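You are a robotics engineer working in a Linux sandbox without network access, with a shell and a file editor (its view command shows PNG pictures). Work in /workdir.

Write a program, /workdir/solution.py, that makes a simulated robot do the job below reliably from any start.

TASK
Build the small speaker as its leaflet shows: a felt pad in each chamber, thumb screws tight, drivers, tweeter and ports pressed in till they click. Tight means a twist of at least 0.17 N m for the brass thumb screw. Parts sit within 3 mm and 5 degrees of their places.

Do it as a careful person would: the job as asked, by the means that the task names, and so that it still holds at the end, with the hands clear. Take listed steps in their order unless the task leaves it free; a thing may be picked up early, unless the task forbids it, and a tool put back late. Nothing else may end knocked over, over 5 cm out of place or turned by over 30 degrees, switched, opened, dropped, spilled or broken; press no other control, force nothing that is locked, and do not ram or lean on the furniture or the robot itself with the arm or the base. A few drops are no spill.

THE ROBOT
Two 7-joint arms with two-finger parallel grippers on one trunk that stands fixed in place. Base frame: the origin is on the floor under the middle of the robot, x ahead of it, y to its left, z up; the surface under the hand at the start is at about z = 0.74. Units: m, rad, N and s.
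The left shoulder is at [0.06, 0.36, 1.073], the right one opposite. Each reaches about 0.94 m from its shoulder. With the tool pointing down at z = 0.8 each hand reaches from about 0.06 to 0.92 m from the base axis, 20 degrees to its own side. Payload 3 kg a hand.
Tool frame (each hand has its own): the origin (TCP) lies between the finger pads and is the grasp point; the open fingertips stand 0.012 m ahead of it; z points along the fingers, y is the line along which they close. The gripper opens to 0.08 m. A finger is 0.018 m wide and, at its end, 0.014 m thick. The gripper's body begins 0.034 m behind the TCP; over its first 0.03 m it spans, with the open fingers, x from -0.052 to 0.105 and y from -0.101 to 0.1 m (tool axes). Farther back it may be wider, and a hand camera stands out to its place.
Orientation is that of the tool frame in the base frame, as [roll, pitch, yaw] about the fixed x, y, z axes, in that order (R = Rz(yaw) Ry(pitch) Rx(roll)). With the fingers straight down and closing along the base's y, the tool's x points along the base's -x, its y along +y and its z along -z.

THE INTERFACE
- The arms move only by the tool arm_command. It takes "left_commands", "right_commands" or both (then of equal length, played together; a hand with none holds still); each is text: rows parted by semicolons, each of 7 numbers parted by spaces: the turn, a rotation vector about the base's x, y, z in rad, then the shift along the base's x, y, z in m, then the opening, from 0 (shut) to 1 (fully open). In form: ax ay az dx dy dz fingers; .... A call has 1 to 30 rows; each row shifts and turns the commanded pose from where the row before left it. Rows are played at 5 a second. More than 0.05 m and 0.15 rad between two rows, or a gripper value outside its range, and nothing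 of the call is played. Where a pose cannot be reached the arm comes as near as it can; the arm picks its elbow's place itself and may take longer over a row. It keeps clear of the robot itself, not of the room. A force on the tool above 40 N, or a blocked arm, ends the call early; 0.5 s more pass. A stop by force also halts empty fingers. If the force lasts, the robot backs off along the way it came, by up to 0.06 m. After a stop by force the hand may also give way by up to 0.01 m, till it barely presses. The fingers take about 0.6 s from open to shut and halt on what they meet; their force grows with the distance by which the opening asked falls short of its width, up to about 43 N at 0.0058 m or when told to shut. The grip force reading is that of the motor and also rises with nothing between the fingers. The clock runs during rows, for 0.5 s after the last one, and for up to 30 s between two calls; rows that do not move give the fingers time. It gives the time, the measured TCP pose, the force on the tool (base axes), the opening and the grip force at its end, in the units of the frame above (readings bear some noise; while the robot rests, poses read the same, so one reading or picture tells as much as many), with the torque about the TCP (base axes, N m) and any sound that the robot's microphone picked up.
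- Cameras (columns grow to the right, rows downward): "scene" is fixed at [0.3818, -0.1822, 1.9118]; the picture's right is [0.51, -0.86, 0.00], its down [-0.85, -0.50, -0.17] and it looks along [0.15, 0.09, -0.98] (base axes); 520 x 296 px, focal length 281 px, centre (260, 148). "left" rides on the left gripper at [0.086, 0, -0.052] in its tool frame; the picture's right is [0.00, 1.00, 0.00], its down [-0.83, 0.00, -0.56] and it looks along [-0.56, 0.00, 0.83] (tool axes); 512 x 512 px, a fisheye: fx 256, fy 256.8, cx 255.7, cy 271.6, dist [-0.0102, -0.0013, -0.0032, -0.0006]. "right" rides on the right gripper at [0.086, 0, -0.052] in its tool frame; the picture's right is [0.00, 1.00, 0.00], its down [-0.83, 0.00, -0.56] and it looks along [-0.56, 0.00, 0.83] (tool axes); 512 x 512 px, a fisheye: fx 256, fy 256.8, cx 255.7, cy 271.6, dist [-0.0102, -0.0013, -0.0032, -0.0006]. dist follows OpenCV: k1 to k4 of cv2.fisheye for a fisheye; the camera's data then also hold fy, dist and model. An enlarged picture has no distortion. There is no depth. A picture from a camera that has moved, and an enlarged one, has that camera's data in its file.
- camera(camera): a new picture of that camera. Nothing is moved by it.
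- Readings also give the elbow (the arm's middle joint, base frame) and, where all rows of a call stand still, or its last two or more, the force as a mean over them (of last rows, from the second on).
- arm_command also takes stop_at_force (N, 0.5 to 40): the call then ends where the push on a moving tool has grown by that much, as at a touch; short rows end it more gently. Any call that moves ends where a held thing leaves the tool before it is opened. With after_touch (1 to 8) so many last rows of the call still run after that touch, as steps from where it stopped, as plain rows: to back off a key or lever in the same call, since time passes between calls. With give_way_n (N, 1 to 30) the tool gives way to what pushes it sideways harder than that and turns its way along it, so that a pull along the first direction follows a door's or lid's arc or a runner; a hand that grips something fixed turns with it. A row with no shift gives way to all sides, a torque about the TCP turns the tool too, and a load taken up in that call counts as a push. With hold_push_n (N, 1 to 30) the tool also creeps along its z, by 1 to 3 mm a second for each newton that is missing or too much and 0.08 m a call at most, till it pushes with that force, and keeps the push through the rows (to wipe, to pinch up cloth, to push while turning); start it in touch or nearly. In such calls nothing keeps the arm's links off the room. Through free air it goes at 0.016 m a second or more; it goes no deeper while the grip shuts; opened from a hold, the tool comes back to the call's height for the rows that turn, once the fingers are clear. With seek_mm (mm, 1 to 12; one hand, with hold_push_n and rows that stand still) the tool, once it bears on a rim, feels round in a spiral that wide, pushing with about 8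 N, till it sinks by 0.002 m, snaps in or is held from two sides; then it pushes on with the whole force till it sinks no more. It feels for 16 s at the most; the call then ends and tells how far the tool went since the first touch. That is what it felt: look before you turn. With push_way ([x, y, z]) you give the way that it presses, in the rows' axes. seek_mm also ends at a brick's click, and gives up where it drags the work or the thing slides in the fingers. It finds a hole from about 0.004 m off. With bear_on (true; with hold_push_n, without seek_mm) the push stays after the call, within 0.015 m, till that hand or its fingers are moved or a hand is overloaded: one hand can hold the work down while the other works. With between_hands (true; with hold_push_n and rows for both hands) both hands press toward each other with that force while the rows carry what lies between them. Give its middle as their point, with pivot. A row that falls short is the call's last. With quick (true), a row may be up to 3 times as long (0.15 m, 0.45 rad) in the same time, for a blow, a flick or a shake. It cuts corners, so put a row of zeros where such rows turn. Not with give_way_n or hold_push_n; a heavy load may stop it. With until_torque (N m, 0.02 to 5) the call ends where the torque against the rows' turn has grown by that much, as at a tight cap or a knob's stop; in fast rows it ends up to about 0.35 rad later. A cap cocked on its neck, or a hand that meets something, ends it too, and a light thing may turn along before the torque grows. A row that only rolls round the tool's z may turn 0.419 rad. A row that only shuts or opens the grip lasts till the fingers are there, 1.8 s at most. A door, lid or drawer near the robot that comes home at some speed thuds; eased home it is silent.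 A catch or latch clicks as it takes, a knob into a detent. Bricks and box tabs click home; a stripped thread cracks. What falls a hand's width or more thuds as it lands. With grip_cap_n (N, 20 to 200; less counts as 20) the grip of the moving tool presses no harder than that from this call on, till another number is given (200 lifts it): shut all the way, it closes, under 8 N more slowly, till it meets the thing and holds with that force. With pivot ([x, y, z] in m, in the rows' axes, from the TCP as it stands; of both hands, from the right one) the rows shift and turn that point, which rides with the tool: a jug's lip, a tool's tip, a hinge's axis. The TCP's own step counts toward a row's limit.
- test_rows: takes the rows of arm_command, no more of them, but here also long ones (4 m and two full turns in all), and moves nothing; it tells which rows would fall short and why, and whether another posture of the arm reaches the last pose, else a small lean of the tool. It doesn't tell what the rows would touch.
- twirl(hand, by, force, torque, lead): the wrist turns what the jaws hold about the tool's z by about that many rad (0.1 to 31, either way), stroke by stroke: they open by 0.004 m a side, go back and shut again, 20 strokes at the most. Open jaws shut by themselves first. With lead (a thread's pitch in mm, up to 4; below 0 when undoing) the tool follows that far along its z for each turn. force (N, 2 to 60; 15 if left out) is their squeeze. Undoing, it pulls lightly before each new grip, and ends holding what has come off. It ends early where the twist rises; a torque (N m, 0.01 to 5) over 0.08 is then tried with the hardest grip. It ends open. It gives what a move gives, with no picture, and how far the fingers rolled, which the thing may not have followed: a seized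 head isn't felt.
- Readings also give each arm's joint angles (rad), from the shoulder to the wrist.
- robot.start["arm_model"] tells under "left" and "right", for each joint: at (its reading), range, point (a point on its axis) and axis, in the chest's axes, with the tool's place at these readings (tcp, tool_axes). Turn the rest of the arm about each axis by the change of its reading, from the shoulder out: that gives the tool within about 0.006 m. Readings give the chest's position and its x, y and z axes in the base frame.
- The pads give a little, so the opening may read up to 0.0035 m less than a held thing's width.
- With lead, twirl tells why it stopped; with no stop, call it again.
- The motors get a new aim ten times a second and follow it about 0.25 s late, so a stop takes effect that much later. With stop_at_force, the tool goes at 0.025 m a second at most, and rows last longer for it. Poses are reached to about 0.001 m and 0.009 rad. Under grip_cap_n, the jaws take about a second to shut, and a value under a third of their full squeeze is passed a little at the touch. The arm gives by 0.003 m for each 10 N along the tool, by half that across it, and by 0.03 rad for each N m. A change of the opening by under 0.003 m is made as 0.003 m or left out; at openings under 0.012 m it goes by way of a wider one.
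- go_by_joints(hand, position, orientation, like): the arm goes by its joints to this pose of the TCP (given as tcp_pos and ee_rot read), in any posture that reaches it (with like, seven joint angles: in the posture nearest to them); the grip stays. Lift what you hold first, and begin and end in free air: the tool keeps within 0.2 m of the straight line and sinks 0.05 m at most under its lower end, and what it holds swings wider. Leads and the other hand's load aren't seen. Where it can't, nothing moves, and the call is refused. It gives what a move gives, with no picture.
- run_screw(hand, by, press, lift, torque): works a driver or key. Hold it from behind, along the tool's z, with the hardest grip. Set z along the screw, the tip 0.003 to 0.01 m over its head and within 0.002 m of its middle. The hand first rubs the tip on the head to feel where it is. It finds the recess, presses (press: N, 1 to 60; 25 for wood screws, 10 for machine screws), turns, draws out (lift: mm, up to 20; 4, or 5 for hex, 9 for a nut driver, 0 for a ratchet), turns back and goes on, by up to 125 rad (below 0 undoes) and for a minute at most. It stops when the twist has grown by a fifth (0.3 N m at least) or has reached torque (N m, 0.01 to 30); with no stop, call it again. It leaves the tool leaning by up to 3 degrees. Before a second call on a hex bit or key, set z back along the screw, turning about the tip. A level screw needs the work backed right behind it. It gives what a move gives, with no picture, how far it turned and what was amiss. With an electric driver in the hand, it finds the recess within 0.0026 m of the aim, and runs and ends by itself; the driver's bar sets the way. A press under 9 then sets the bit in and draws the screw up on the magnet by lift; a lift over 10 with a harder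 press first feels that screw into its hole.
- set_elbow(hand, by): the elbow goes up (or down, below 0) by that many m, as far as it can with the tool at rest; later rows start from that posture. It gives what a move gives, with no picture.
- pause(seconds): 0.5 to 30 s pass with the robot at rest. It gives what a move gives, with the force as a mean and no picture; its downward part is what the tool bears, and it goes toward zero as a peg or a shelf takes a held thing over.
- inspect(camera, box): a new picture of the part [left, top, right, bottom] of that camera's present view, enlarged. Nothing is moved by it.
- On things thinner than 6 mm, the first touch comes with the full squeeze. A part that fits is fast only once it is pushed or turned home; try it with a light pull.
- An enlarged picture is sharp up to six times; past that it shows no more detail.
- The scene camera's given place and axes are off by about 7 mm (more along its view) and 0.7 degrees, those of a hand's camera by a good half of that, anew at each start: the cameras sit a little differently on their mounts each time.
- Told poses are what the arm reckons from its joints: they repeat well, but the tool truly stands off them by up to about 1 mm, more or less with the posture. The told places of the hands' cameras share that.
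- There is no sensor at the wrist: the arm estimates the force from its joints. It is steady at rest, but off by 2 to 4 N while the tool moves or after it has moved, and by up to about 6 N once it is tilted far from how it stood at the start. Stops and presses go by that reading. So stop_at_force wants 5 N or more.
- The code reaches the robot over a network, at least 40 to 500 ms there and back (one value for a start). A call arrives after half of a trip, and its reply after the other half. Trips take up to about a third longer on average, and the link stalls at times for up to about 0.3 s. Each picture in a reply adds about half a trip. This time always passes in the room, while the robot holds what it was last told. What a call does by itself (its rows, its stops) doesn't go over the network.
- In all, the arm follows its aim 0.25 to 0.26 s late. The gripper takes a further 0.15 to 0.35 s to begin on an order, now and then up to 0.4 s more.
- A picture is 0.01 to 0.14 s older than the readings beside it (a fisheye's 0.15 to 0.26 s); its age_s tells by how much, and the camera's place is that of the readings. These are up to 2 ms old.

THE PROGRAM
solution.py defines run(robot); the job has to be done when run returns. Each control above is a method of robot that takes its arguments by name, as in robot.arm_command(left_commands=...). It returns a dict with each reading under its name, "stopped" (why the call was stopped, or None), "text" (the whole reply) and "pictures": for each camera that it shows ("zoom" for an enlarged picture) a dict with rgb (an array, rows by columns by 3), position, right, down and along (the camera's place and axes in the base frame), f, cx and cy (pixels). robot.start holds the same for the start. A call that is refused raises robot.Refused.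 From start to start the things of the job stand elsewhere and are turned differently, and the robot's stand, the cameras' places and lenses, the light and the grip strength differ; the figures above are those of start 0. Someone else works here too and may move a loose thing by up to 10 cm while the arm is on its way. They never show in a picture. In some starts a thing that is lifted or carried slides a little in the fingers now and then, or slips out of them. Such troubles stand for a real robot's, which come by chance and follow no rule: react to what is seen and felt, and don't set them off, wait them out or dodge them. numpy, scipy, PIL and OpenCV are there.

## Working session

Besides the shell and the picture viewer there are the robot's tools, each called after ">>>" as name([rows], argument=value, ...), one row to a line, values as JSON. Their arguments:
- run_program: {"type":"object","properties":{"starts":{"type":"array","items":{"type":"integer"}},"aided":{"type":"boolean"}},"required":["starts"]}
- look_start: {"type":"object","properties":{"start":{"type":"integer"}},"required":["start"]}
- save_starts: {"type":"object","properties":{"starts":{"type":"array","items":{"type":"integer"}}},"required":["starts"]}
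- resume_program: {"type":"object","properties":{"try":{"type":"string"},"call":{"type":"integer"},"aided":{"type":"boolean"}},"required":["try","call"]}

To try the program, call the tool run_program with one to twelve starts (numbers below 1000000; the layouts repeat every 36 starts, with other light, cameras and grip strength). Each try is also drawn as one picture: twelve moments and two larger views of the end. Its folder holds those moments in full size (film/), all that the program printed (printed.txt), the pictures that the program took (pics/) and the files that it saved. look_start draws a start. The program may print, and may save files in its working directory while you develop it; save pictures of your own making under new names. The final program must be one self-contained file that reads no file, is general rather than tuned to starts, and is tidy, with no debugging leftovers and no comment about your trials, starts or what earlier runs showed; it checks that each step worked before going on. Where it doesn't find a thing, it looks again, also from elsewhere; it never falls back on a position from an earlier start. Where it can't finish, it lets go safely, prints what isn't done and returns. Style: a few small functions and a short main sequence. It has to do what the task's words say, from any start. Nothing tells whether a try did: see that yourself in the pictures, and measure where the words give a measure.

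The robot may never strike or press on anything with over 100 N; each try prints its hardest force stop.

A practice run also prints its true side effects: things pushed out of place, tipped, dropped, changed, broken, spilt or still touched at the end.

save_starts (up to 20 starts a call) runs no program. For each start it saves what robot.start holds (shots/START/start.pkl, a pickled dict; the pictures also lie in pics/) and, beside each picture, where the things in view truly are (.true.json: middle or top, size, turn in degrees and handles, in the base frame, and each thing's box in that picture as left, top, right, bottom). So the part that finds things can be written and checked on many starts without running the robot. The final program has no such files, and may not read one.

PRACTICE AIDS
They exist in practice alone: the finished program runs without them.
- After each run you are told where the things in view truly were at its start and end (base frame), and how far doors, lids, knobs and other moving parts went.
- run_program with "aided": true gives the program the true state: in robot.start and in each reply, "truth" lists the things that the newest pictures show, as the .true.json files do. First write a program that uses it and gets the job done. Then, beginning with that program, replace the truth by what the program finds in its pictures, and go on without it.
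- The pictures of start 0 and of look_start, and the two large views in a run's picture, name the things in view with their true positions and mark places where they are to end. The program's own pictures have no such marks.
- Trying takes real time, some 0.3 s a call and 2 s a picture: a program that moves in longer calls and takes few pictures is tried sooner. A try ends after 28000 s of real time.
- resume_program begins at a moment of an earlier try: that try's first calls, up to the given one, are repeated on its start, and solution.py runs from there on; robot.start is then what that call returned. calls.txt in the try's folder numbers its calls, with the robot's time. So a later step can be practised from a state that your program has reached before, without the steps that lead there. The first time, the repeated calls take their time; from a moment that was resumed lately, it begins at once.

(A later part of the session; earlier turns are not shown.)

View /workdir/m.png

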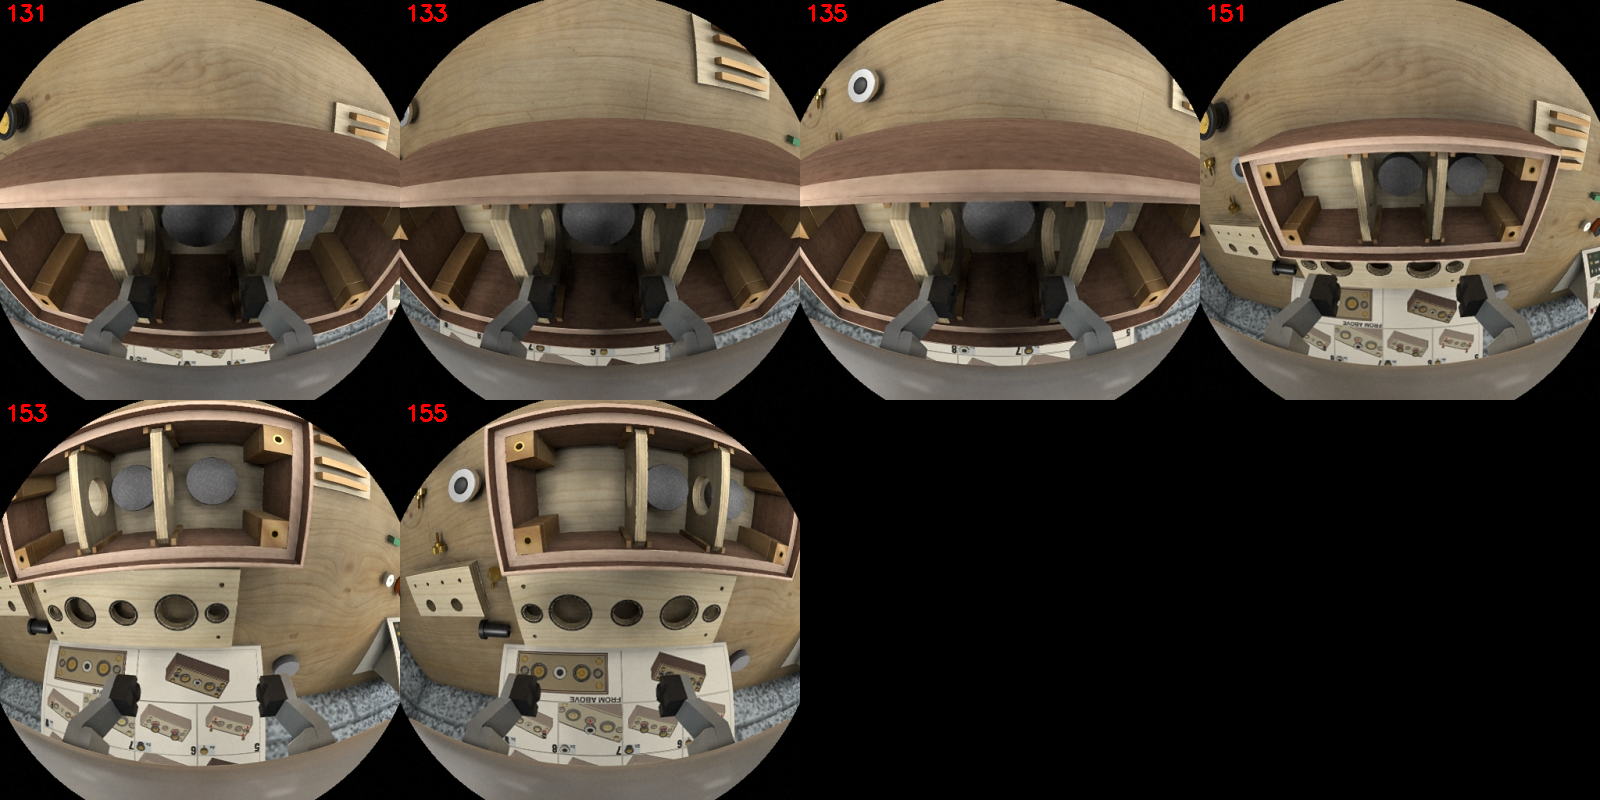

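```bash
cd /workdir; wc -l src/*; cat src/a_geom.py src/b_view.py src/c_fit.py
```

```text
  138 src/a_geom.py
   96 src/b_view.py
  147 src/c_fit.py
  155 src/d_kinds.py
  225 src/e_arm.py
  136 src/f_bench.py
   96 src/g_move.py
  118 src/h_look.py
  155 src/i_carry.py
  172 src/j_steps.py
  112 src/z_dev.py
   15 src/zz_felt.py
    3 src/zz_late.py
    5 src/zz_late2.py
    6 src/zz_learn.py
 1579 total
"""Builds the small speaker: braces, felt pads, baffle, thumb screws, drivers, tweeter and ports.

The hand cameras find everything. A part that lies the wrong way up is passed from hand to hand.
A part that slips or does not seat is looked for and fetched again.
Units are m, rad and N; a pose is a 4 x 4 matrix in the base frame.
"""
import time
from collections import namedtuple
from contextlib import suppress
from copy import copy
from functools import lru_cache
from itertools import accumulate, islice, product

import cv2
import numpy as np
from scipy.optimize import least_squares
from scipy.spatial import cKDTree
from scipy.spatial.transform import Rotation

PI = np.pi
X, Y, UP = np.eye(3)
TABLE, FLOOR, RIM = 0.74, 0.749, 0.84  # heights of the table and of the cabinet's floor and rim


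class Mishap(Exception):
    """A step went wrong in a way that another attempt may mend."""


class Missing(Exception):
    """A step cannot be done."""


# ---------------------------------------------------------------- frames

def rot(v):
    return cv2.Rodrigues(np.asarray(v, float))[0]


def rotvec(R):
    return Rotation.from_matrix(R).as_rotvec()


def unit(v):
    return v / np.maximum(np.linalg.norm(v, axis=-1, keepdims=True), 1e-12)


def dist(a, b):
    return float(np.linalg.norm(np.asarray(a) - b))


def angle(a, b):
    return float(np.arccos(np.clip(np.dot(a, b), -1, 1)))


def swing(a, b):
    """The shortest turn from direction a to direction b."""
    return unit(np.cross(a, b)) * angle(a, b)


def wrap(a, period=2 * PI):
    return (a + period / 2) % period - period / 2


def heading(v):
    return np.arctan2(v[1], v[0])


def compass(n):
    return np.arange(n) * 2 * PI / n


def frame(p=(0, 0, 0), turn=(0, 0, 0)):
    """turn is a rotation vector or a matrix."""
    T = np.eye(4)
    T[:3, :3], T[:3, 3] = turn if np.ndim(turn) == 2 else rot(turn), p
    return T


def level(x, y, z, yaw=0.0):
    return frame((x, y, z), UP * yaw)


def tool(p, yaw, lean=0.0):
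    """Fingers down, hand camera towards yaw; a lean above 0 lifts the camera's side."""
    return frame(p, rot(UP * yaw) @ np.diag([1.0, -1.0, -1.0]) @ rot(Y * lean))


def along(p, axis):
    """A frame at p whose z is the given axis."""
    z = unit(np.asarray(axis, float))
    y = unit(np.cross(z, UP if abs(z[2]) < 0.9 else X))
    return frame(p, np.c_[np.cross(y, z), y, z])


def at(T, points):
    return np.asarray(points) @ T[:3, :3].T + T[:3, 3]


def inv(T):
    return frame(-T[:3, 3] @ T[:3, :3], T[:3, :3].T)


def shifted(T, d):
    return frame(T[:3, 3] + d, T[:3, :3])


def backed(T, d):
    return shifted(T, -d * T[:3, 2])


def nudged(T, x, about):
    """T shifted by x[:3] and turned by x[3:], both in the frame about."""
    return about @ frame(x[:3], x[3:6]) @ inv(about) @ T


def grid(T, half, step):
    """Points of the xy plane of T; columns follow x and rows follow y."""
    x, y = np.meshgrid(*(np.arange(-round(h / step), round(h / step) + 1) * step for h in np.broadcast_to(half, 2)))
    return at(T, np.dstack([x, y, 0 * x]))


def block(low, high, step=0.008):
    """Points on the faces of a box."""
    axes = [np.linspace(a, b, int((b - a) / step) + 2) for a, b in zip(low, high)]
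    points = np.stack(np.meshgrid(*axes), -1).reshape(-1, 3)
    return points[((points == low) | (points == high)).any(1)]


def tiles(T, low, high):
    """A box as a list of small boxes, each given by its corners."""
    cuts = [np.linspace(a, b, int((b - a) / 0.115) + 2) for a, b in zip(low[:2], high[:2])]
    return [at(T, list(product(x, y, (low[2], high[2])))) for x, y in product(*(zip(c, c[1:]) for c in cuts))]


def circle(z, radius, n=24):
    return np.c_[radius * np.cos(compass(n)), radius * np.sin(compass(n)), np.full(n, z)]


# ---------------------------------------------------------------- pictures

def lookup(image, uv):
    uv = uv.astype(np.float32)
    return cv2.remap(image, uv[..., 0].copy(), uv[..., 1].copy(), cv2.INTER_LINEAR)


class Camera:
    """What is learnt about one hand camera: how it sits on its mount, and the table's tint in it."""

    def __init__(self):
        self.mount, self.wood = np.zeros(6), np.zeros(3, np.float32)


class View:
    """One picture. clear is 1 where nothing is known to be in the way."""

    def __init__(self, picture, camera):
        u, _, vt = np.linalg.svd(np.c_[picture['right'], picture['down'], picture['along']])
        self.camera, self.told = camera, frame(picture['position'], u @ vt)
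        self.focal = np.array([picture['f'], picture.get('fy', picture['f'])])
        self.centre, self.lens = np.array([picture['cx'], picture['cy']]), picture.get('dist')
        rgb = cv2.GaussianBlur(picture['rgb'].astype(np.float32), (0, 0), 0.7)
        r, g, b = np.log(cv2.split(rgb + 6))
        self.tint = np.dstack([r - b, g - (r + b) / 2, (r + g + b) / 3])  # warmth, green, light
        self.glare = (rgb[..., :2].min(2) > 246).astype(np.float32)
        self.shade = {'light': rgb.mean(2), 'warmth': 100 * (r - b)}
        self.clear = np.zeros(r.shape, np.float32)
        self.clear[3:-3, 3:-3] = 1
        if self.lens is not None:
            self.clear *= cv2.circle(0 * self.clear, tuple(self.centre.astype(int).tolist()), 266, 1, -1)
        self.settle()

    def settle(self):
        self.T = self.told @ frame(self.camera.mount[:3], self.camera.mount[3:])
        self.eye = self.T[:3, 3]

    def project(self, points):
        c = (np.asarray(points) - self.eye) @ self.T[:3, :3]
        if self.lens is None:
            return c[..., :2] / np.maximum(c[..., 2:], 1e-3) * self.focal + self.centre
        r = np.maximum(np.hypot(c[..., 0], c[..., 1]), 1e-9)
        off = np.arctan2(r, c[..., 2])
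        bent = off * np.polyval([*self.lens[::-1], 1], np.minimum(off, 1.5) ** 2)
        return c[..., :2] * (bent / r)[..., None] * self.focal + self.centre

    def sample(self, image, points):
        return lookup(image, self.project(points))

    def without(self, *bodies):
        """This view with the given convex bodies (clouds of points) blotted out."""
        other = copy(self)
        other.clear = self.clear.copy()
        for points in bodies:
            points = points[unit(points - self.eye) @ self.T[:3, 2] > 0.05]
            if len(points):
                hull = cv2.convexHull(self.project(points).round().astype(np.int32))
                cv2.drawContours(cv2.fillConvexPoly(other.clear, hull, 0), [hull], 0, 0, 3)
        return other

    def signs(self, points, blur=0):
        """How much the points look like each stuff, from -1 to 1, and whether they are in sight."""
        uv = self.project(points)
        warmth, green, light = cv2.split(lookup(self.tint, uv) - self.camera.wood)
        clear = (lookup(self.clear, uv) > 0.99).astype(np.float32)
        if blur:
            light -= cv2.GaussianBlur(light * clear, (0, 0), blur) / (cv2.GaussianBlur(clear, (0, 0), blur) + 1e-6)
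        elif clear.any():
            light -= np.percentile(light[clear > 0], 70)
        grey = np.minimum(-warmth / 0.08 - 2.5, light / 0.2 + 5)
        signs = {'grey': grey, 'black': np.maximum(grey, (-light - 2 * warmth - 0.85) / 0.3),
                 'brass': np.maximum(np.minimum(green / 0.03 - 2, warmth / 0.05 + 6), np.minimum(light / 0.1 - 4, 0)),
                 'red': np.minimum(-green / 0.02 - 1.5, warmth / 0.05 + 5)}
        sure = clear * (1 - lookup(self.glare, uv))
        return {stuff: np.clip(sign, -1, 1) * sure for stuff, sign in signs.items()}, clear

    def worth(self, points):
        """Near, steep views are worth most."""
        ray = self.eye - points
        return np.maximum(ray[..., 2], 0) / (ray ** 2).sum(-1)


def best_views(views, point, n=3):
    """The n views that show the surroundings of the point best."""
    patch = grid(frame(point), 0.02, 0.01)
    sight = [v.sample(v.clear, patch).mean() for v in views]
    ranked = sorted((-v.worth(point) * s, i) for i, (v, s) in enumerate(zip(views, sight)) if s > 0.5)
    return [views[i] for _, i in ranked[:n]]


def peaks(score, n, apart):
    """Row and column of the n highest peaks."""
    tops = np.argwhere((score >= cv2.dilate(score, np.ones((2 * apart + 1,) * 2))) & (score > 0))
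    return sorted(map(tuple, tops), key=lambda i: -score[i])[:n]


# ---------------------------------------------------------------- flat things, by their edges
# An edge model has one row for each point: its place, the way the edge runs, the way to its bright
# side (zero if either side may be), and the normal of a face that must be in sight for it to show.

RED = np.eye(12)[8]  # added to a row, it asks for a red surface there instead of an edge


def line(a, b, bright=(0, 0, 0), face=UP, step=0.004):
    run = np.subtract(b, a)
    n = max(2, int(np.linalg.norm(run) / step))
    return np.c_[a + np.outer((np.arange(n) + 0.5) / n, run), np.tile(np.r_[unit(run), bright, face], (n, 1))]


def ring(x, y, z, radius, bright=1):
    """bright is 1 for a bright outside and -1 for a bright inside."""
    out = circle(0, 1, 12 + 4 * int(radius / 0.004))
    return np.c_[out * radius + [x, y, z], np.cross(UP, out), bright * out, np.tile(UP, (len(out), 1))]


def oblong(hx, hy, z, bright, cut=0.003, wall=0, step=0.004):
    """wall is -1 for the edge of a wall that faces inward."""
    sides = []
    for out, h, half in ((X, hx, Y * (hy - cut)), (Y, hy, X * (hx - cut))):
        for way in (out, -out):
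            middle = way * h + UP * z
            sides.append(line(middle - half, middle + half, way * bright, way * wall if wall else UP, step))
    return np.vstack(sides)


def turned(edges, T):
    return np.c_[at(T, edges[:, :3]), (edges[:, 3:].reshape(-1, 3) @ T[:3, :3].T).reshape(-1, 9)]


def edge_hits(view, edges, reach, shade):
    """Looks for each edge within reach: which are in sight, which are found, where, their normals, and how many face the view."""
    points, run, bright, face = np.split(edges, 4, axis=1)
    uv = view.project(points)
    normal = unit(view.project(points + 1e-3 * run) - uv)[:, ::-1] * [-1, 1]
    across = np.cross(run, unit(view.eye - points))
    across = np.where(bright.any(1)[:, None], bright, unit(across))
    scale = (normal * (view.project(points + 1e-3 * across) - uv)).sum(1) * 1e3
    normal *= np.sign(scale)[:, None]
    steps = np.linspace(-1, 1, 25)
    s = steps * np.maximum(reach * np.abs(scale), 1.5)[:, None]
    P, d = uv[:, None] + s[..., None] * normal[:, None], 0.7 * normal[:, None]
    rise = lookup(view.shade[shade], P + d) - lookup(view.shade[shade], P - d)
    rise = np.where(bright.any(1)[:, None], rise, np.abs(rise))
    i, k = np.arange(len(uv)), np.argmax(rise * (1 - 0.3 * steps ** 2), 1)
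    weight = np.clip(rise - 0.7 * rise[i, k, None], 0, None) * (np.abs(s - s[i, k, None]) < 2)
    offset = (weight * s).sum(1) / np.maximum(weight.sum(1), 1e-9)
    facing = (face * unit(view.eye - points)).sum(1) > 0.12
    seen = facing & (lookup(view.clear, uv[None])[0] > 0.99)
    return seen, seen & (rise[i, k] > 5) & (k > 0) & (k < 24), uv + offset[:, None] * normal, normal, facing.sum()


def fit_edges(views, edges, place, spread, reach, shade='light', shown=0.6):
    """Fits the numbers x of the pose place(x), each likely within its spread of 0.

    Returns x and the share of the edges in sight that were found where the fit puts them.
    At least the share shown of the edges counts as in sight."""
    x, spread = np.zeros(len(spread)), np.array(spread)
    if not views:
        return x, 0
    for reach in np.geomspace(reach, 0.0015, 4):
        placed = turned(edges, place(x))
        hits = [edge_hits(v, placed, reach, shade) for v in views]

        def misses(x):
            points = at(place(x), edges[:, :3])
            return np.concatenate([((v.project(points[ok]) - uv[ok]) * n[ok]).sum(1) for v, (_, ok, uv, n, _) in zip(views, hits)])

        soft = max(0.4, reach * 300)
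        x = least_squares(lambda x: np.r_[soft * np.arctan(misses(x) / soft), 0.3 * x / spread], x, x_scale=spread, max_nfev=12).x
    return x, (np.abs(misses(x)) < 1).sum() / max(sum(hit[0].sum() for hit in hits), shown * hits[0][4], 20)


def sweep(views, edges, plane, half, yaws, shade, step=0.002):
    """The poses on a level plane where the edges match the views best."""
    r = int(np.hypot(*edges[:, :2].T).max() / step) + 1
    points = grid(plane, np.add(half, r * step), step)
    evidence, total = np.zeros(points.shape), 1e-6
    for view in views:
        image, (signs, clear) = view.sample(view.shade[shade], points), view.signs(points)
        slope = np.dstack([cv2.Sobel(image, -1, 1, 0), cv2.Sobel(image, -1, 0, 1)])
        weight = (cv2.erode(clear, np.ones((3, 3))) * view.worth(points))[..., None]
        evidence += weight * np.dstack([slope / (np.linalg.norm(slope, axis=2)[..., None] + 60), signs['red'] + 1])
        total = total + weight
    evidence, points = cv2.GaussianBlur((evidence / total).astype(np.float32), (0, 0), 1), points[r:-r, r:-r]
    best, best_yaw = np.zeros(points.shape[:2], np.float32), 0
    for yaw in yaws:
        placed, stencil = turned(edges, level(0, 0, 0, yaw)), np.zeros((2 * r + 1, 2 * r + 1, 3), np.float32)
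        np.add.at(stencil, tuple((placed[:, 1::-1] / step + r).round().astype(int).T), placed[:, 6:9])
        score = cv2.matchTemplate(evidence, stencil, cv2.TM_CCORR)
        best, best_yaw = np.maximum(score, best), np.where(score > best, yaw, best_yaw)
    return [frame(points[i], plane[:3, :3] @ rot(UP * best_yaw[i])) for i in peaks(best, 5, 5)]


# ---------------------------------------------------------------- round things, by their outlines

class Patch:
    """What one view shows round a point, as a small picture without distortion. The ground hides what is below it."""
    HALF = 80

    def __init__(self, view, point, half, ground=0):
        T, self.ground = along(point, point - view.eye), [-9, -9, ground]
        self.signs, _ = view.signs(grid(T, half, half / self.HALF))
        self.eye, self.axes, self.focal = view.eye, T[:3, :3], dist(point, view.eye) * self.HALF / half

    def paint(self, pieces, T):
        """A mask for each stuff of the pieces, which are listed from tail to head."""
        eye = at(inv(T), self.eye)
        labels, stuffs = np.zeros((2 * self.HALF + 1,) * 2, np.uint8), [None]
        for stuff, points in sorted(pieces, key=lambda piece: -abs(piece[1][:, 2].mean() - eye[2])):
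            c = (np.maximum(at(T, points), self.ground) - self.eye) @ self.axes
            hull = cv2.convexHull((16 * (c[:, :2] / c[:, 2:] * self.focal + self.HALF)).astype(np.int32))
            stuffs += [stuff] * (stuff not in stuffs)
            cv2.fillConvexPoly(labels, hull, stuffs.index(stuff), shift=4)
        return {stuff: labels == k for k, stuff in enumerate(stuffs) if stuff in self.signs}, labels

    def score(self, pieces, T):
        return sum(self.signs[stuff][mask].sum() for stuff, mask in self.paint(pieces, T)[0].items())

    def tally(self, pieces, T):
        """Pixels that agree with the pose less those that do not (in a band round it, too), those in sight, and all."""
        masks, labels = self.paint(pieces, T)
        band = (cv2.dilate(labels, np.ones((15, 15))) > 0) & (labels == 0)
        signs = np.concatenate([self.signs[stuff][mask] for stuff, mask in masks.items()])
        spill = np.max([self.signs[stuff][band] for stuff in masks], 0).clip(0)
        return signs.sum() - spill.sum(), np.count_nonzero(signs), len(signs)


def climb(score, steps):
    """Pattern search for the numbers with the best score; the steps are halved after each round."""
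    x = np.zeros(len(steps))
    best = score(x)
    for size in 0.5 ** np.arange(4):
        moves = [sign * size * step for step in np.diag(steps) if step.any() for sign in (1, -1)]
        for _ in range(12):
            start = x
            for move in moves:
                if (tried := score(x + move)) > best:
                    x, best = x + move, tried
            if x is start:
                break
    return x
```

```bash
cd /workdir; cat src/d_kinds.py src/e_arm.py
```

```text
# ---------------------------------------------------------------- kinds of things
# A thing's frame lies in its top, with z up as it sits in the speaker.

# How freely a fit may shift and turn a thing that lies flat, that lies anyhow, and that is in the fingers.
FLAT, FREE, HELD = np.array([[1, 1, 0.05, 0.02, 0.02, 1], [1, 1, 1, 1, 1, 1], [1, 0.3, 1, 0.1, 1, 0.01]])

# G is the tool's pose in the part's frame and jaws the opening before the grip.
# With a final grip the part can be put in its seat.
Grip = namedtuple('Grip', 'G width jaws final')


def pinches(T, width, depth, yaws, leans, final=False, play=0.02):
    """Grips on the origin of T, which lies this deep ahead of the TCP."""
    return [Grip(T @ backed(tool(0, yaw, np.radians(lean)), depth), width, min(width + play, 0.08), final and lean > -25)
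            for lean in leans for yaw in yaws]


class Round:
    """A turned part. Its profile lists (stuff, z, radius, z, radius) for each piece; at tilts it can rest."""

    def __init__(self, name, profile, tilts, head, stem=None, good=0.45):
        self.name, self.tilts, self.good, self.turns = name, np.radians(tilts), good, compass(24)
        self.pieces = [(stuff, np.r_[circle(a, ra), circle(b, rb)]) for stuff, a, ra, b, rb in profile]
        self.points = np.vstack([points for _, points in self.pieces])
        self.length = -self.points[:, 2].min()
        self.middle = -UP * self.length / 2
        self.size = np.linalg.norm(self.points - self.middle, axis=1).max()
        self.grips = pinches(frame(UP * head[0]), head[1], 0.006, self.turns, range(-50, 41, 10), True)
        if stem:
            self.grips += pinches(frame(UP * stem[0]), stem[1], 0.004, self.turns, range(150, 301, 15))

    def fit(self, views, T, free, about=None, ground=0):
        """The best pose near T, and how well it agrees with the views."""
        middle = at(T, self.middle)
        about = frame(middle) if about is None else about
        patches = [Patch(v, middle, self.size * 1.2 + 0.008, ground) for v in views]
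        steps = free * (free > 0.25) * np.repeat([0.003, 0.003 / self.size], 3)
        moved = nudged(T, climb(lambda x: sum(p.score(self.pieces, nudged(T, x, about)) for p in patches), steps), about)
        agree, seen, area = np.array([(0, 0, 2)] + [p.tally(self.pieces, moved) for p in patches]).T
        return frame(moved[:3, 3], rot(swing(T[:3, 2], moved[:3, 2])) @ T[:3, :3]), agree.sum() / max(seen.sum(), 0.6 * area.max())

    def guesses(self, views, plane, half):
        """Likely poses on a level plane, or sunk into a hole in it."""
        points = grid(shifted(plane, UP * self.length * 0.4), half, 0.003)
        likeness, total = 0, 1e-6
        for view in views:
            signs, clear = view.signs(points, blur=15)
            like = np.max([signs.get(stuff, -clear) for stuff, _ in self.pieces], 0).clip(0)
            likeness, total = likeness + like * view.worth(points) ** 2, total + clear * view.worth(points) ** 2
        near, far = (cv2.GaussianBlur(likeness / total, (0, 0), k * self.size / 0.003) for k in (0.4, 1.2))
        for i in peaks(near - far - 0.04, 16, 5):
            spot = np.r_[points[i][:2], plane[2, 3]]
            for tilt in self.tilts:
                for yaw in compass(8 if np.sin(tilt) > 0.2 else 1):
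                    T = level(0, 0, 0, yaw) @ frame(turn=Y * tilt) @ frame(-self.middle)
                    yield shifted(T, spot - UP * at(T, self.points)[:, 2].min())
            if spot[2] > TABLE + 0.02:
                yield frame(spot + UP * 0.014)


class Plate:
    """A thing with straight edges, in a box from low to high. Its faces list the ways that it may lie:
    the turn from upright, the height of its top face over the ground, and that face's edges."""

    def __init__(self, name, low, high, edges, faces=None, grips=(), good=0.55, shade='light', shown=0.6):
        self.name, self.edges, self.grips, self.good, self.shade, self.shown = name, edges, list(grips), good, shade, shown
        self.low, self.high, self.points, self.turns, self.tilts = low, high, block(low, high), compass(2), [0]
        self.middle, self.size, self.length = np.add(low, high) / 2, dist(low, high) / 2, -low[2]
        self.faces = faces or [(frame(), self.length, edges)]

    def fit(self, views, T, free, about=None, ground=0):
        about = frame(at(T, self.middle)) if about is None else about
        spread = free * np.repeat([0.008, 0.008 / self.size], 3)
        x, share = fit_edges(views, self.edges, lambda x: nudged(T, x, about), spread, 0.005, self.shade, self.shown)
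        return nudged(T, x, about), share

    def guesses(self, views, plane, half):
        for lying, height, edges in self.faces:
            yaws = np.arange(0, PI, 0.003 / self.size)
            for T in sweep(views, edges, shifted(plane, UP * height), half, yaws, self.shade):
                yield T @ lying


def brace_edges():
    corners = np.array([[0.0455, 0.038], [0.0515, 0.032]])
    half = np.r_[corners, corners[::-1] * [1, -1]]
    outline = np.insert(np.r_[half, -half], 1, 0, axis=1) - UP * 0.038
    edges = [turned(ring(0, 0, 0.0045, 0.02, 0), frame(-UP * 0.038, X * side * PI / 2)) for side in (1, -1)]
    for a, b in zip(outline, np.roll(outline, -1, 0)):
        out = unit(np.cross(b - a, Y))
        edges += [line(a + side * 0.0045, b + side * 0.0045, face=unit(0.5 * side + out), step=0.006) for side in (Y, -Y)]
        edges += [line(end - Y * 0.003, end + Y * 0.003, face=out, step=0.0014) for end in (a, b)]
    return np.vstack(edges)


def brace_grips():
    """Across its top edge, or from either face through the window."""
    grips = pinches(frame(-UP * 0.006), 0.009, 0, compass(2), range(-20, 31, 10), True)
    for x, side in product((0.036, -0.036), (1, -1)):
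        grips += pinches(frame((x, 0, -0.038), X * side * PI / 2), 0.0315, 0.009, (PI / 2, -PI / 2), (0, 15), play=0.014)
    return grips


SCREW_SEATS = [(x * 0.131, y * 0.041) for x, y in ((1, 1), (1, -1), (-1, -1), (-1, 1))]
HOLES = [(0, 0.0215), (0.074, 0.029), (-0.074, 0.029), (0.1275, 0.016), (-0.1275, 0.016)]  # place, gasket radius

CABINET = Plate('cabinet', (-0.16, -0.07, -0.1), (0.16, 0.07, 0), np.vstack(
    [ring(x, y, -0.012, 0.0028) for x, y in SCREW_SEATS]
    + [oblong(0.1426, 0.0527, -0.012, 1, cut=0.026), oblong(0.1531, 0.0632, 0, 1, wall=-1),
       oblong(0.1531, 0.0632, -0.012, -1, wall=-1)]), good=0.72,
    faces=[(frame(), 0.1, np.vstack([oblong(0.15, 0.06, 0, 0) + RED, oblong(0.145, 0.055, 0, 0) + RED, oblong(0.162, 0.072, 0, 0) - RED]
                                    + [ring(x, y, 0, 0.005, 0) - RED / 2 for x, y in SCREW_SEATS]))])
BAFFLE = Plate('baffle', (-0.152, -0.062, -0.012), (0.152, 0.062, 0), np.vstack(
    [ring(x, y, 0, 0.003) for x, y in SCREW_SEATS] + [ring(x, 0, 0, r) for x, r in HOLES]
    + [oblong(0.152, 0.062, 0, -1, step=0.007)]), shown=0.3, grips=[
    grip for x in (0.0329, -0.0329)
    for grip in pinches(frame((x, 0, -0.005)), 0.034, 0.006, (PI / 2, -PI / 2), range(-20, 31, 10), True, 0.012)])
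BRACE = Plate('brace', (-0.0515, -0.0045, -0.076), (0.0515, 0.0045, 0), brace_edges(), grips=brace_grips(), good=0.45, faces=[
    (frame(), 0.085, oblong(0.0455, 0.0045, 0, -1, cut=0)),
    (frame((0, -0.038, -0.0045), X * PI / 2), 0.009, np.r_[oblong(0.0515, 0.038, 0, -1), ring(0, 0, 0, 0.02)])])
HOLDER = Plate('holder', (-0.085, -0.0425, -0.025), (0.085, 0.0425, 0), oblong(0.085, 0.0425, 0, -1), good=0.75)
LEAFLET = Plate('leaflet', (-0.21, 0, 0), (0.21, 0.002, 0.002), np.vstack(
    [line(-X * 0.21, X * 0.21, Y, step=0.008)] + [line(s * 0.21, s * 0.21 + [0, -0.05, 0.1], s) for s in (X, -X)]),
    good=0.45, shade='warmth')

FELT = Round('felt pad', [('grey', 0, 0.027, 0, 0.027), ('black', 0, 0.027, -0.02, 0.027)],
             (0, 90), head=(-0.01, 0.054), good=0.65)
SCREW = Round('thumb screw', [('brass', 0, 0.011, -0.01, 0.011), ('brass', -0.01, 0.006, -0.014, 0.006),
                              ('brass', -0.014, 0.0025, -0.032, 0.0025)],
              (90, 69, 180), head=(-0.005, 0.022), stem=(-0.027, 0.005))
DRIVER = Round('driver', [('brass', 0.001, 0.019, 0.001, 0.019), ('black', 0, 0.03, -0.01, 0.03),
                          ('black', -0.01, 0.025, -0.029, 0.02), ('black', -0.029, 0.022, -0.043, 0.022)],
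               (0, 76, 180), head=(-0.005, 0.06), stem=(-0.036, 0.044))
TWEETER = Round('tweeter', [('black', 0.002, 0.009, 0.001, 0.011), ('grey', 0, 0.023, 0, 0.023),
                            ('mirror', 0, 0.023, -0.01, 0.023), ('mirror', -0.01, 0.0175, -0.024, 0.014)],
                (0, 66, 173), head=(-0.005, 0.046), stem=(-0.024, 0.033), good=0.6)
PORT = Round('port', [('black', 0, 0.017, -0.008, 0.017), ('black', -0.008, 0.0125, -0.051, 0.0115)],
             (83, 0, 180), head=(-0.004, 0.034), stem=(-0.033, 0.024), good=0.6)


def distinct(kind, found):
    """Of (merit, pose) pairs that lie at one place only the best; best first."""
    kept = []
    for merit, T in sorted(found, key=lambda pair: -pair[0]):
        if all(dist(at(T, kind.middle), at(other, kind.middle)) > max(0.02, kind.size / 2) for _, other in kept):
            kept.append((merit, T))
    return kept


def find(kind, views, plane, half):
    """All that looks like this kind on a level plane, as (merit, pose), best first."""
    return distinct(kind, [kind.fit(best_views(views, at(T, kind.middle)), T, FLAT, ground=plane[2, 3])[::-1]
                           for T in kind.guesses(views, plane, half)])


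# ---------------------------------------------------------------- the arms

STILL = [np.zeros(6)] * 2


@lru_cache(None)
def hand(jaws):
    """Points on a hand with its jaws this far open, one cloud for each convex piece, fingers first."""
    finger = (((-0.009, 0, -0.006), (0.009, 0.014, 0.012)), ((-0.011, 0.005, -0.02), (0.011, 0.02, -0.006)),
              ((-0.012, 0.012, -0.034), (0.012, 0.026, -0.02)))
    return [(block(low, high, 0.005) + Y * jaws / 2) * [1, side, 1] for low, high in finger for side in (1, -1)] + [
        block((-0.022, -0.102, -0.05), (0.022, 0.102, -0.034)), block((-0.034, -0.102, -0.1), (0.034, 0.102, -0.05), 0.012),
        block((-0.054, -0.018, -0.1), (-0.03, 0.018, -0.046)), block((0.02, -0.018, -0.1), (0.075, 0.018, -0.06)),
        block((0.073, -0.018, -0.09), (0.11, 0.018, -0.038)),
        np.vstack([circle(z, 0.085, 48) for z in np.linspace(-0.1, -0.25, 8)])]


class Chain:
    """The joints of one arm."""
    REST = np.array([0, 0.2, 0, 1.9, 0, 1.0, -0.8])
    PULL = np.array([0.05, 0.05, 0.4, 0.05, 0.15, 0.05, 0.01])

    def __init__(self, start, side):
        model = start['arm_model'][side]
        chest = frame(start['chest position'], np.array(start['chest axes']).T)
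        self.zero = np.array(model['at'])
        self.points, self.axes = at(chest, model['point']), unit(np.array(model['axis']) @ chest[:3, :3].T)
        self.tcp = chest @ frame(model['tcp'], np.array(model['tool_axes']).T)
        self.low, self.high = (np.array(model['range']) + [0.12, -0.12]).T
        self.low[3], self.low[6], self.high[6] = 0.65, self.low[6] + 0.28, self.high[6] - 0.28

    def forward(self, q):
        T, points, axes = np.eye(4), [], []
        for point, axis, turn in zip(self.points, self.axes, q - self.zero):
            points.append(at(T, point))
            axes.append(T[:3, :3] @ axis)
            R = rot(axis * turn)
            T = T @ frame(point - R @ point, R)
        return T @ self.tcp, np.array(points), np.array(axes)

    def stretch(self, goal):
        """The distance from the shoulder to the wrist."""
        return dist(at(goal, -UP * 0.207), self.points[0])

    def step(self, q, goal, tidy=False):
        """One step of the joints towards the goal, and by how much they missed it.

        It is the least step, as the arm takes it; a tidy one also draws the elbow up and inward."""
        T, points, axes = self.forward(q)
        miss = np.r_[goal[:3, 3] - T[:3, 3], 0.3 * rotvec(goal[:3, :3] @ T[:3, :3].T)]
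        J = np.r_[np.cross(axes, T[:3, 3] - points).T, 0.3 * axes.T]
        back = J.T @ np.linalg.inv(J @ J.T + 1e-4 * np.eye(6))
        outward = points[3, 1] - np.clip(points[3, 1], -0.3, 0.3)
        wish = self.PULL * (self.REST - q) - 12 * outward * np.cross(axes, points[3] - points)[:, 1] * (np.arange(7) < 3)
        dq = back @ miss + tidy * (np.eye(7) - back @ J) @ wish
        return q + dq / max(1, np.abs(dq).max() / 0.4), np.linalg.norm(miss)

    def track(self, q, goal):
        """The posture into which the arm drifts on a straight way to a near goal."""
        for _ in range(4):
            q, _ = self.step(q, goal)
        return q

    def posture(self, goal):
        """The usual posture for a tool pose, and whether that is within easy reach."""
        q = self.REST.copy()
        q[0] = heading(goal[:3, 3] - self.points[0]) * self.axes[0, 2]
        T, _, axes = self.forward(q)
        q[6] += rotvec(goal[:3, :3] @ T[:3, :3].T @ rot(swing(goal[:3, 2], T[:3, 2]))) @ axes[6]
        for k in range(30):
            q, miss = self.step(q, goal, tidy=k < 24)
            q[6] = self.REST[6] + wrap(q[6] - self.REST[6])
            q[:6] = np.clip(q, self.low, self.high)[:6]
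        return q, miss < 5e-4 and self.low[6] < q[6] < self.high[6]

    def limbs(self, q):
        """Middles of balls of 0.06 m radius that make up the elbow and the forearm."""
        _, points, axes = self.forward(q)
        elbow, wrist = points[3], points[5]
        return np.array([elbow + 0.06 * axes[3], elbow - 0.06 * axes[3], wrist, wrist + 0.07 * axes[5],
                         (elbow + 2 * wrist) / 3 + 0.06 * axes[5]])

    def turning(self, q, start, goal):
        """The tool's orientation at each share of the way, rolling the way that the wrist can."""
        way = [self.forward(step)[0][:3, :3] for step in np.linspace(q, self.posture(goal)[0], 12)]
        rolled = sum(rotvec(a.T @ b)[2] for a, b in zip(way, way[1:]))
        lean = swing(start[:3, 2], goal[:3, 2])
        roll = rolled + wrap(rotvec((rot(lean) @ start[:3, :3]).T @ goal[:3, :3])[2] - rolled)
        return lambda share: rot(share * lean) @ start[:3, :3] @ rot(UP * share * roll), abs(roll) + np.linalg.norm(lean)


class Arm:
    """One arm. load is the kind of part that it holds, and held that part's pose in the tool's frame."""

    def __init__(self, robot, side):
        self.robot, self.side, self.chain, self.camera = robot, side, Chain(robot.start, side), Camera()
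        self.home = tool((0.32, 0.4 if side == 'left' else -0.4, 1.3), PI)
        self.jaws, self.width, self.loose = 0.08, 0, 0.08  # openings: as asked, on the load, and to let it go
        self.load, self.held, self.let_go_at = None, None, None
        self.note(robot.start)
        self.lens = View(robot.start['pictures'][side], self.camera)
        self.perch = inv(self.T) @ self.lens.told

    def note(self, reply, aim=None):
        """Takes in a reply. aim is the pose that was asked for; it counts if the tool got there."""
        p, euler, self.q, self.opening = (np.array(reply[f'{self.side}_{name}'])
                                          for name in ('tcp_pos', 'ee_rot', 'joint angles', 'opening'))
        self.p, self.T = p, frame(p, Rotation.from_euler('xyz', euler).as_matrix())
        self.stopped, self.text = reply['stopped'], reply['text']
        self.off = np.inf if aim is None or self.stopped else max(dist(aim[:3, 3], p), 0.07 * dist(aim[:3, :3], self.T[:3, :3]))
        self.aim = aim if self.off < 0.003 else self.T

    def call(self, control, aim=None, **arguments):
        try:
            self.note(getattr(self.robot, control)(**arguments), aim)
        except self.robot.Refused as why:
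            raise Mishap(f'the {self.side} arm refused: {why}')
        if self.load and self.opening < self.jaws + 0.002:
            raise Mishap(f'the {self.drop().name} slipped out')
        if self.load and self.opening < self.width - 0.008:
            self.width = float(self.opening)
            raise Mishap(f'the {self.load.name} has shifted in the fingers')

    def drop(self):
        """Notes that the load is no longer held, and where it was."""
        kind, self.load, self.let_go_at = self.load, None, self.T @ self.held
        return kind

    def play(self, steps, aim=None, **options):
        rows = ';'.join(' '.join(f'{v:.6f}' for v in (*step, self.jaws / 0.08)) for step in steps)
        self.call('arm_command', aim, **{self.side + '_commands': rows}, **options)

    def follow(self, poses, pace=0.035, **options):
        """Moves the tool straight from pose to pose."""
        rows = []
        for a, b in zip([self.aim] + poses, poses):
            step = np.r_[rotvec(b[:3, :3] @ a[:3, :3].T), b[:3, 3] - a[:3, 3]]
            n = int(max(np.linalg.norm(step[3:]) / pace, np.linalg.norm(step[:3]) / 0.14)) + 1
            rows += [(step / n, frame(a[:3, 3] + step[3:] * k / n, rot(step[:3] * k / n) @ a[:3, :3])) for k in range(1, n + 1)]
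        for k in range(0, len(rows), 29):
            steps, aims = zip(*rows[k:k + 29])
            self.play([*steps, np.zeros(6)], aims[-1], **options)
            if self.off > 0.02:
                break

    def move(self, *poses):
        """A move through free air, which has to arrive."""
        self.follow(list(poses))
        if 0.003 <= self.off < 0.02:
            self.follow([poses[-1]])
        if self.off > 0.006:
            raise Mishap(f'the {self.side} arm fell short')

    def feel(self, goal, force=8):
        """A slow move that ends at a touch."""
        self.follow([goal], pace=0.003, stop_at_force=force)

    def set_jaws(self, width):
        self.jaws = width
        self.play(STILL, self.aim)

    def grasp(self, kind, T, grip):
        """Shuts the jaws on the part at T, on felt only part of the way. A grip of width 0 takes any width."""
        self.set_jaws(0.6 * grip.width if kind is FELT else 0)
        least = max(self.jaws + 0.002, (grip.width - 0.005) * (kind is not FELT))
        if not least < self.opening < (grip.width or 0.07) + 0.003:
            self.let_go_at = T
            self.set_jaws(grip.jaws)
            raise Mishap(f'the grip on the {kind.name} failed')
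        self.load, self.held, self.width = kind, inv(self.T) @ T, float(self.opening)
        self.loose = min((grip.width or grip.jaws) + 0.01, 0.08)

    def release(self, more=0.0):
        self.drop()
        self.set_jaws(min(self.loose + more, 0.08))

    def go_by_joints(self, goal):
        """Takes the usual posture at the goal, in steps so small that the tool hardly strays."""
        usual, easy = self.chain.posture(goal)
        for left in range(int(np.abs(usual - self.q).max() / 0.6) + 1, 0, -1) if easy else ():
            self.call('go_by_joints', goal, hand=self.side, like=(self.q + (usual - self.q) / left).tolist(),
                      position=goal[:3, 3].tolist(), orientation=Rotation.from_matrix(goal[:3, :3]).as_euler('xyz').tolist())

    def shape(self):
        """Points on the hand and its load, in the tool's frame."""
        jaws = self.width if self.load else max(self.jaws, float(self.opening))
        return np.vstack(hand(round(jaws, 3)) + ([at(self.held, self.load.points)] if self.load else []))

    def picture(self, control, name, **arguments):
        """A new view, with the hand blotted out."""
        time.sleep(0.3)
        view = View(getattr(self.robot, control)(camera=self.side, **arguments)['pictures'][name], self.camera)
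        if name == self.side:
            view.clear[415:] = 0
        return view.without(*(at(self.T, piece) for piece in hand(round(float(self.opening), 3))[:6]))

    def look(self):
        """A new view, with the load blotted out too."""
        load = tiles(self.T @ self.held, self.load.points.min(0), self.load.points.max(0)) if self.load else []
        return self.picture('camera', self.side).without(*load)

    def zoom(self, kind, T):
        """A view of the part at T, enlarged if it is a small one."""
        if isinstance(kind, Plate):
            return self.picture('camera', self.side)
        self.lens.told = self.T @ self.perch
        self.lens.settle()
        uv = self.lens.project(at(T, kind.middle) + (kind.size * 1.3 + 0.01) * np.r_[np.eye(3), -np.eye(3)])
        middle, half = uv.mean(0), max(np.ptp(uv, axis=0).max() / 2, 42)
        return self.picture('inspect', 'zoom', box=np.clip(np.r_[middle - half, middle + half], 0, 512).astype(int).tolist())

    def check_load(self, least=0.3):
        """Sees how the part now sits in the fingers, and tells whether it was made out."""
        kind, T = self.load, self.T @ self.held
        if kind is FELT:
            return True
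        view = self.zoom(kind, T)
        slides = [0 * HELD] + [way * size * np.eye(6)[k] for k, size in ((0, 0.006), (2, 0.006), (4, 0.2)) for way in (1, -1)]
        fits = [kind.fit([view], nudged(T, slide, self.T), HELD, about=self.T) for slide in slides]
        T, merit = max(fits, key=lambda fit: fit[1] + 0.06 * (fit is fits[0]))
        if merit > least:
            self.held = inv(self.T) @ T
        return merit > least
```

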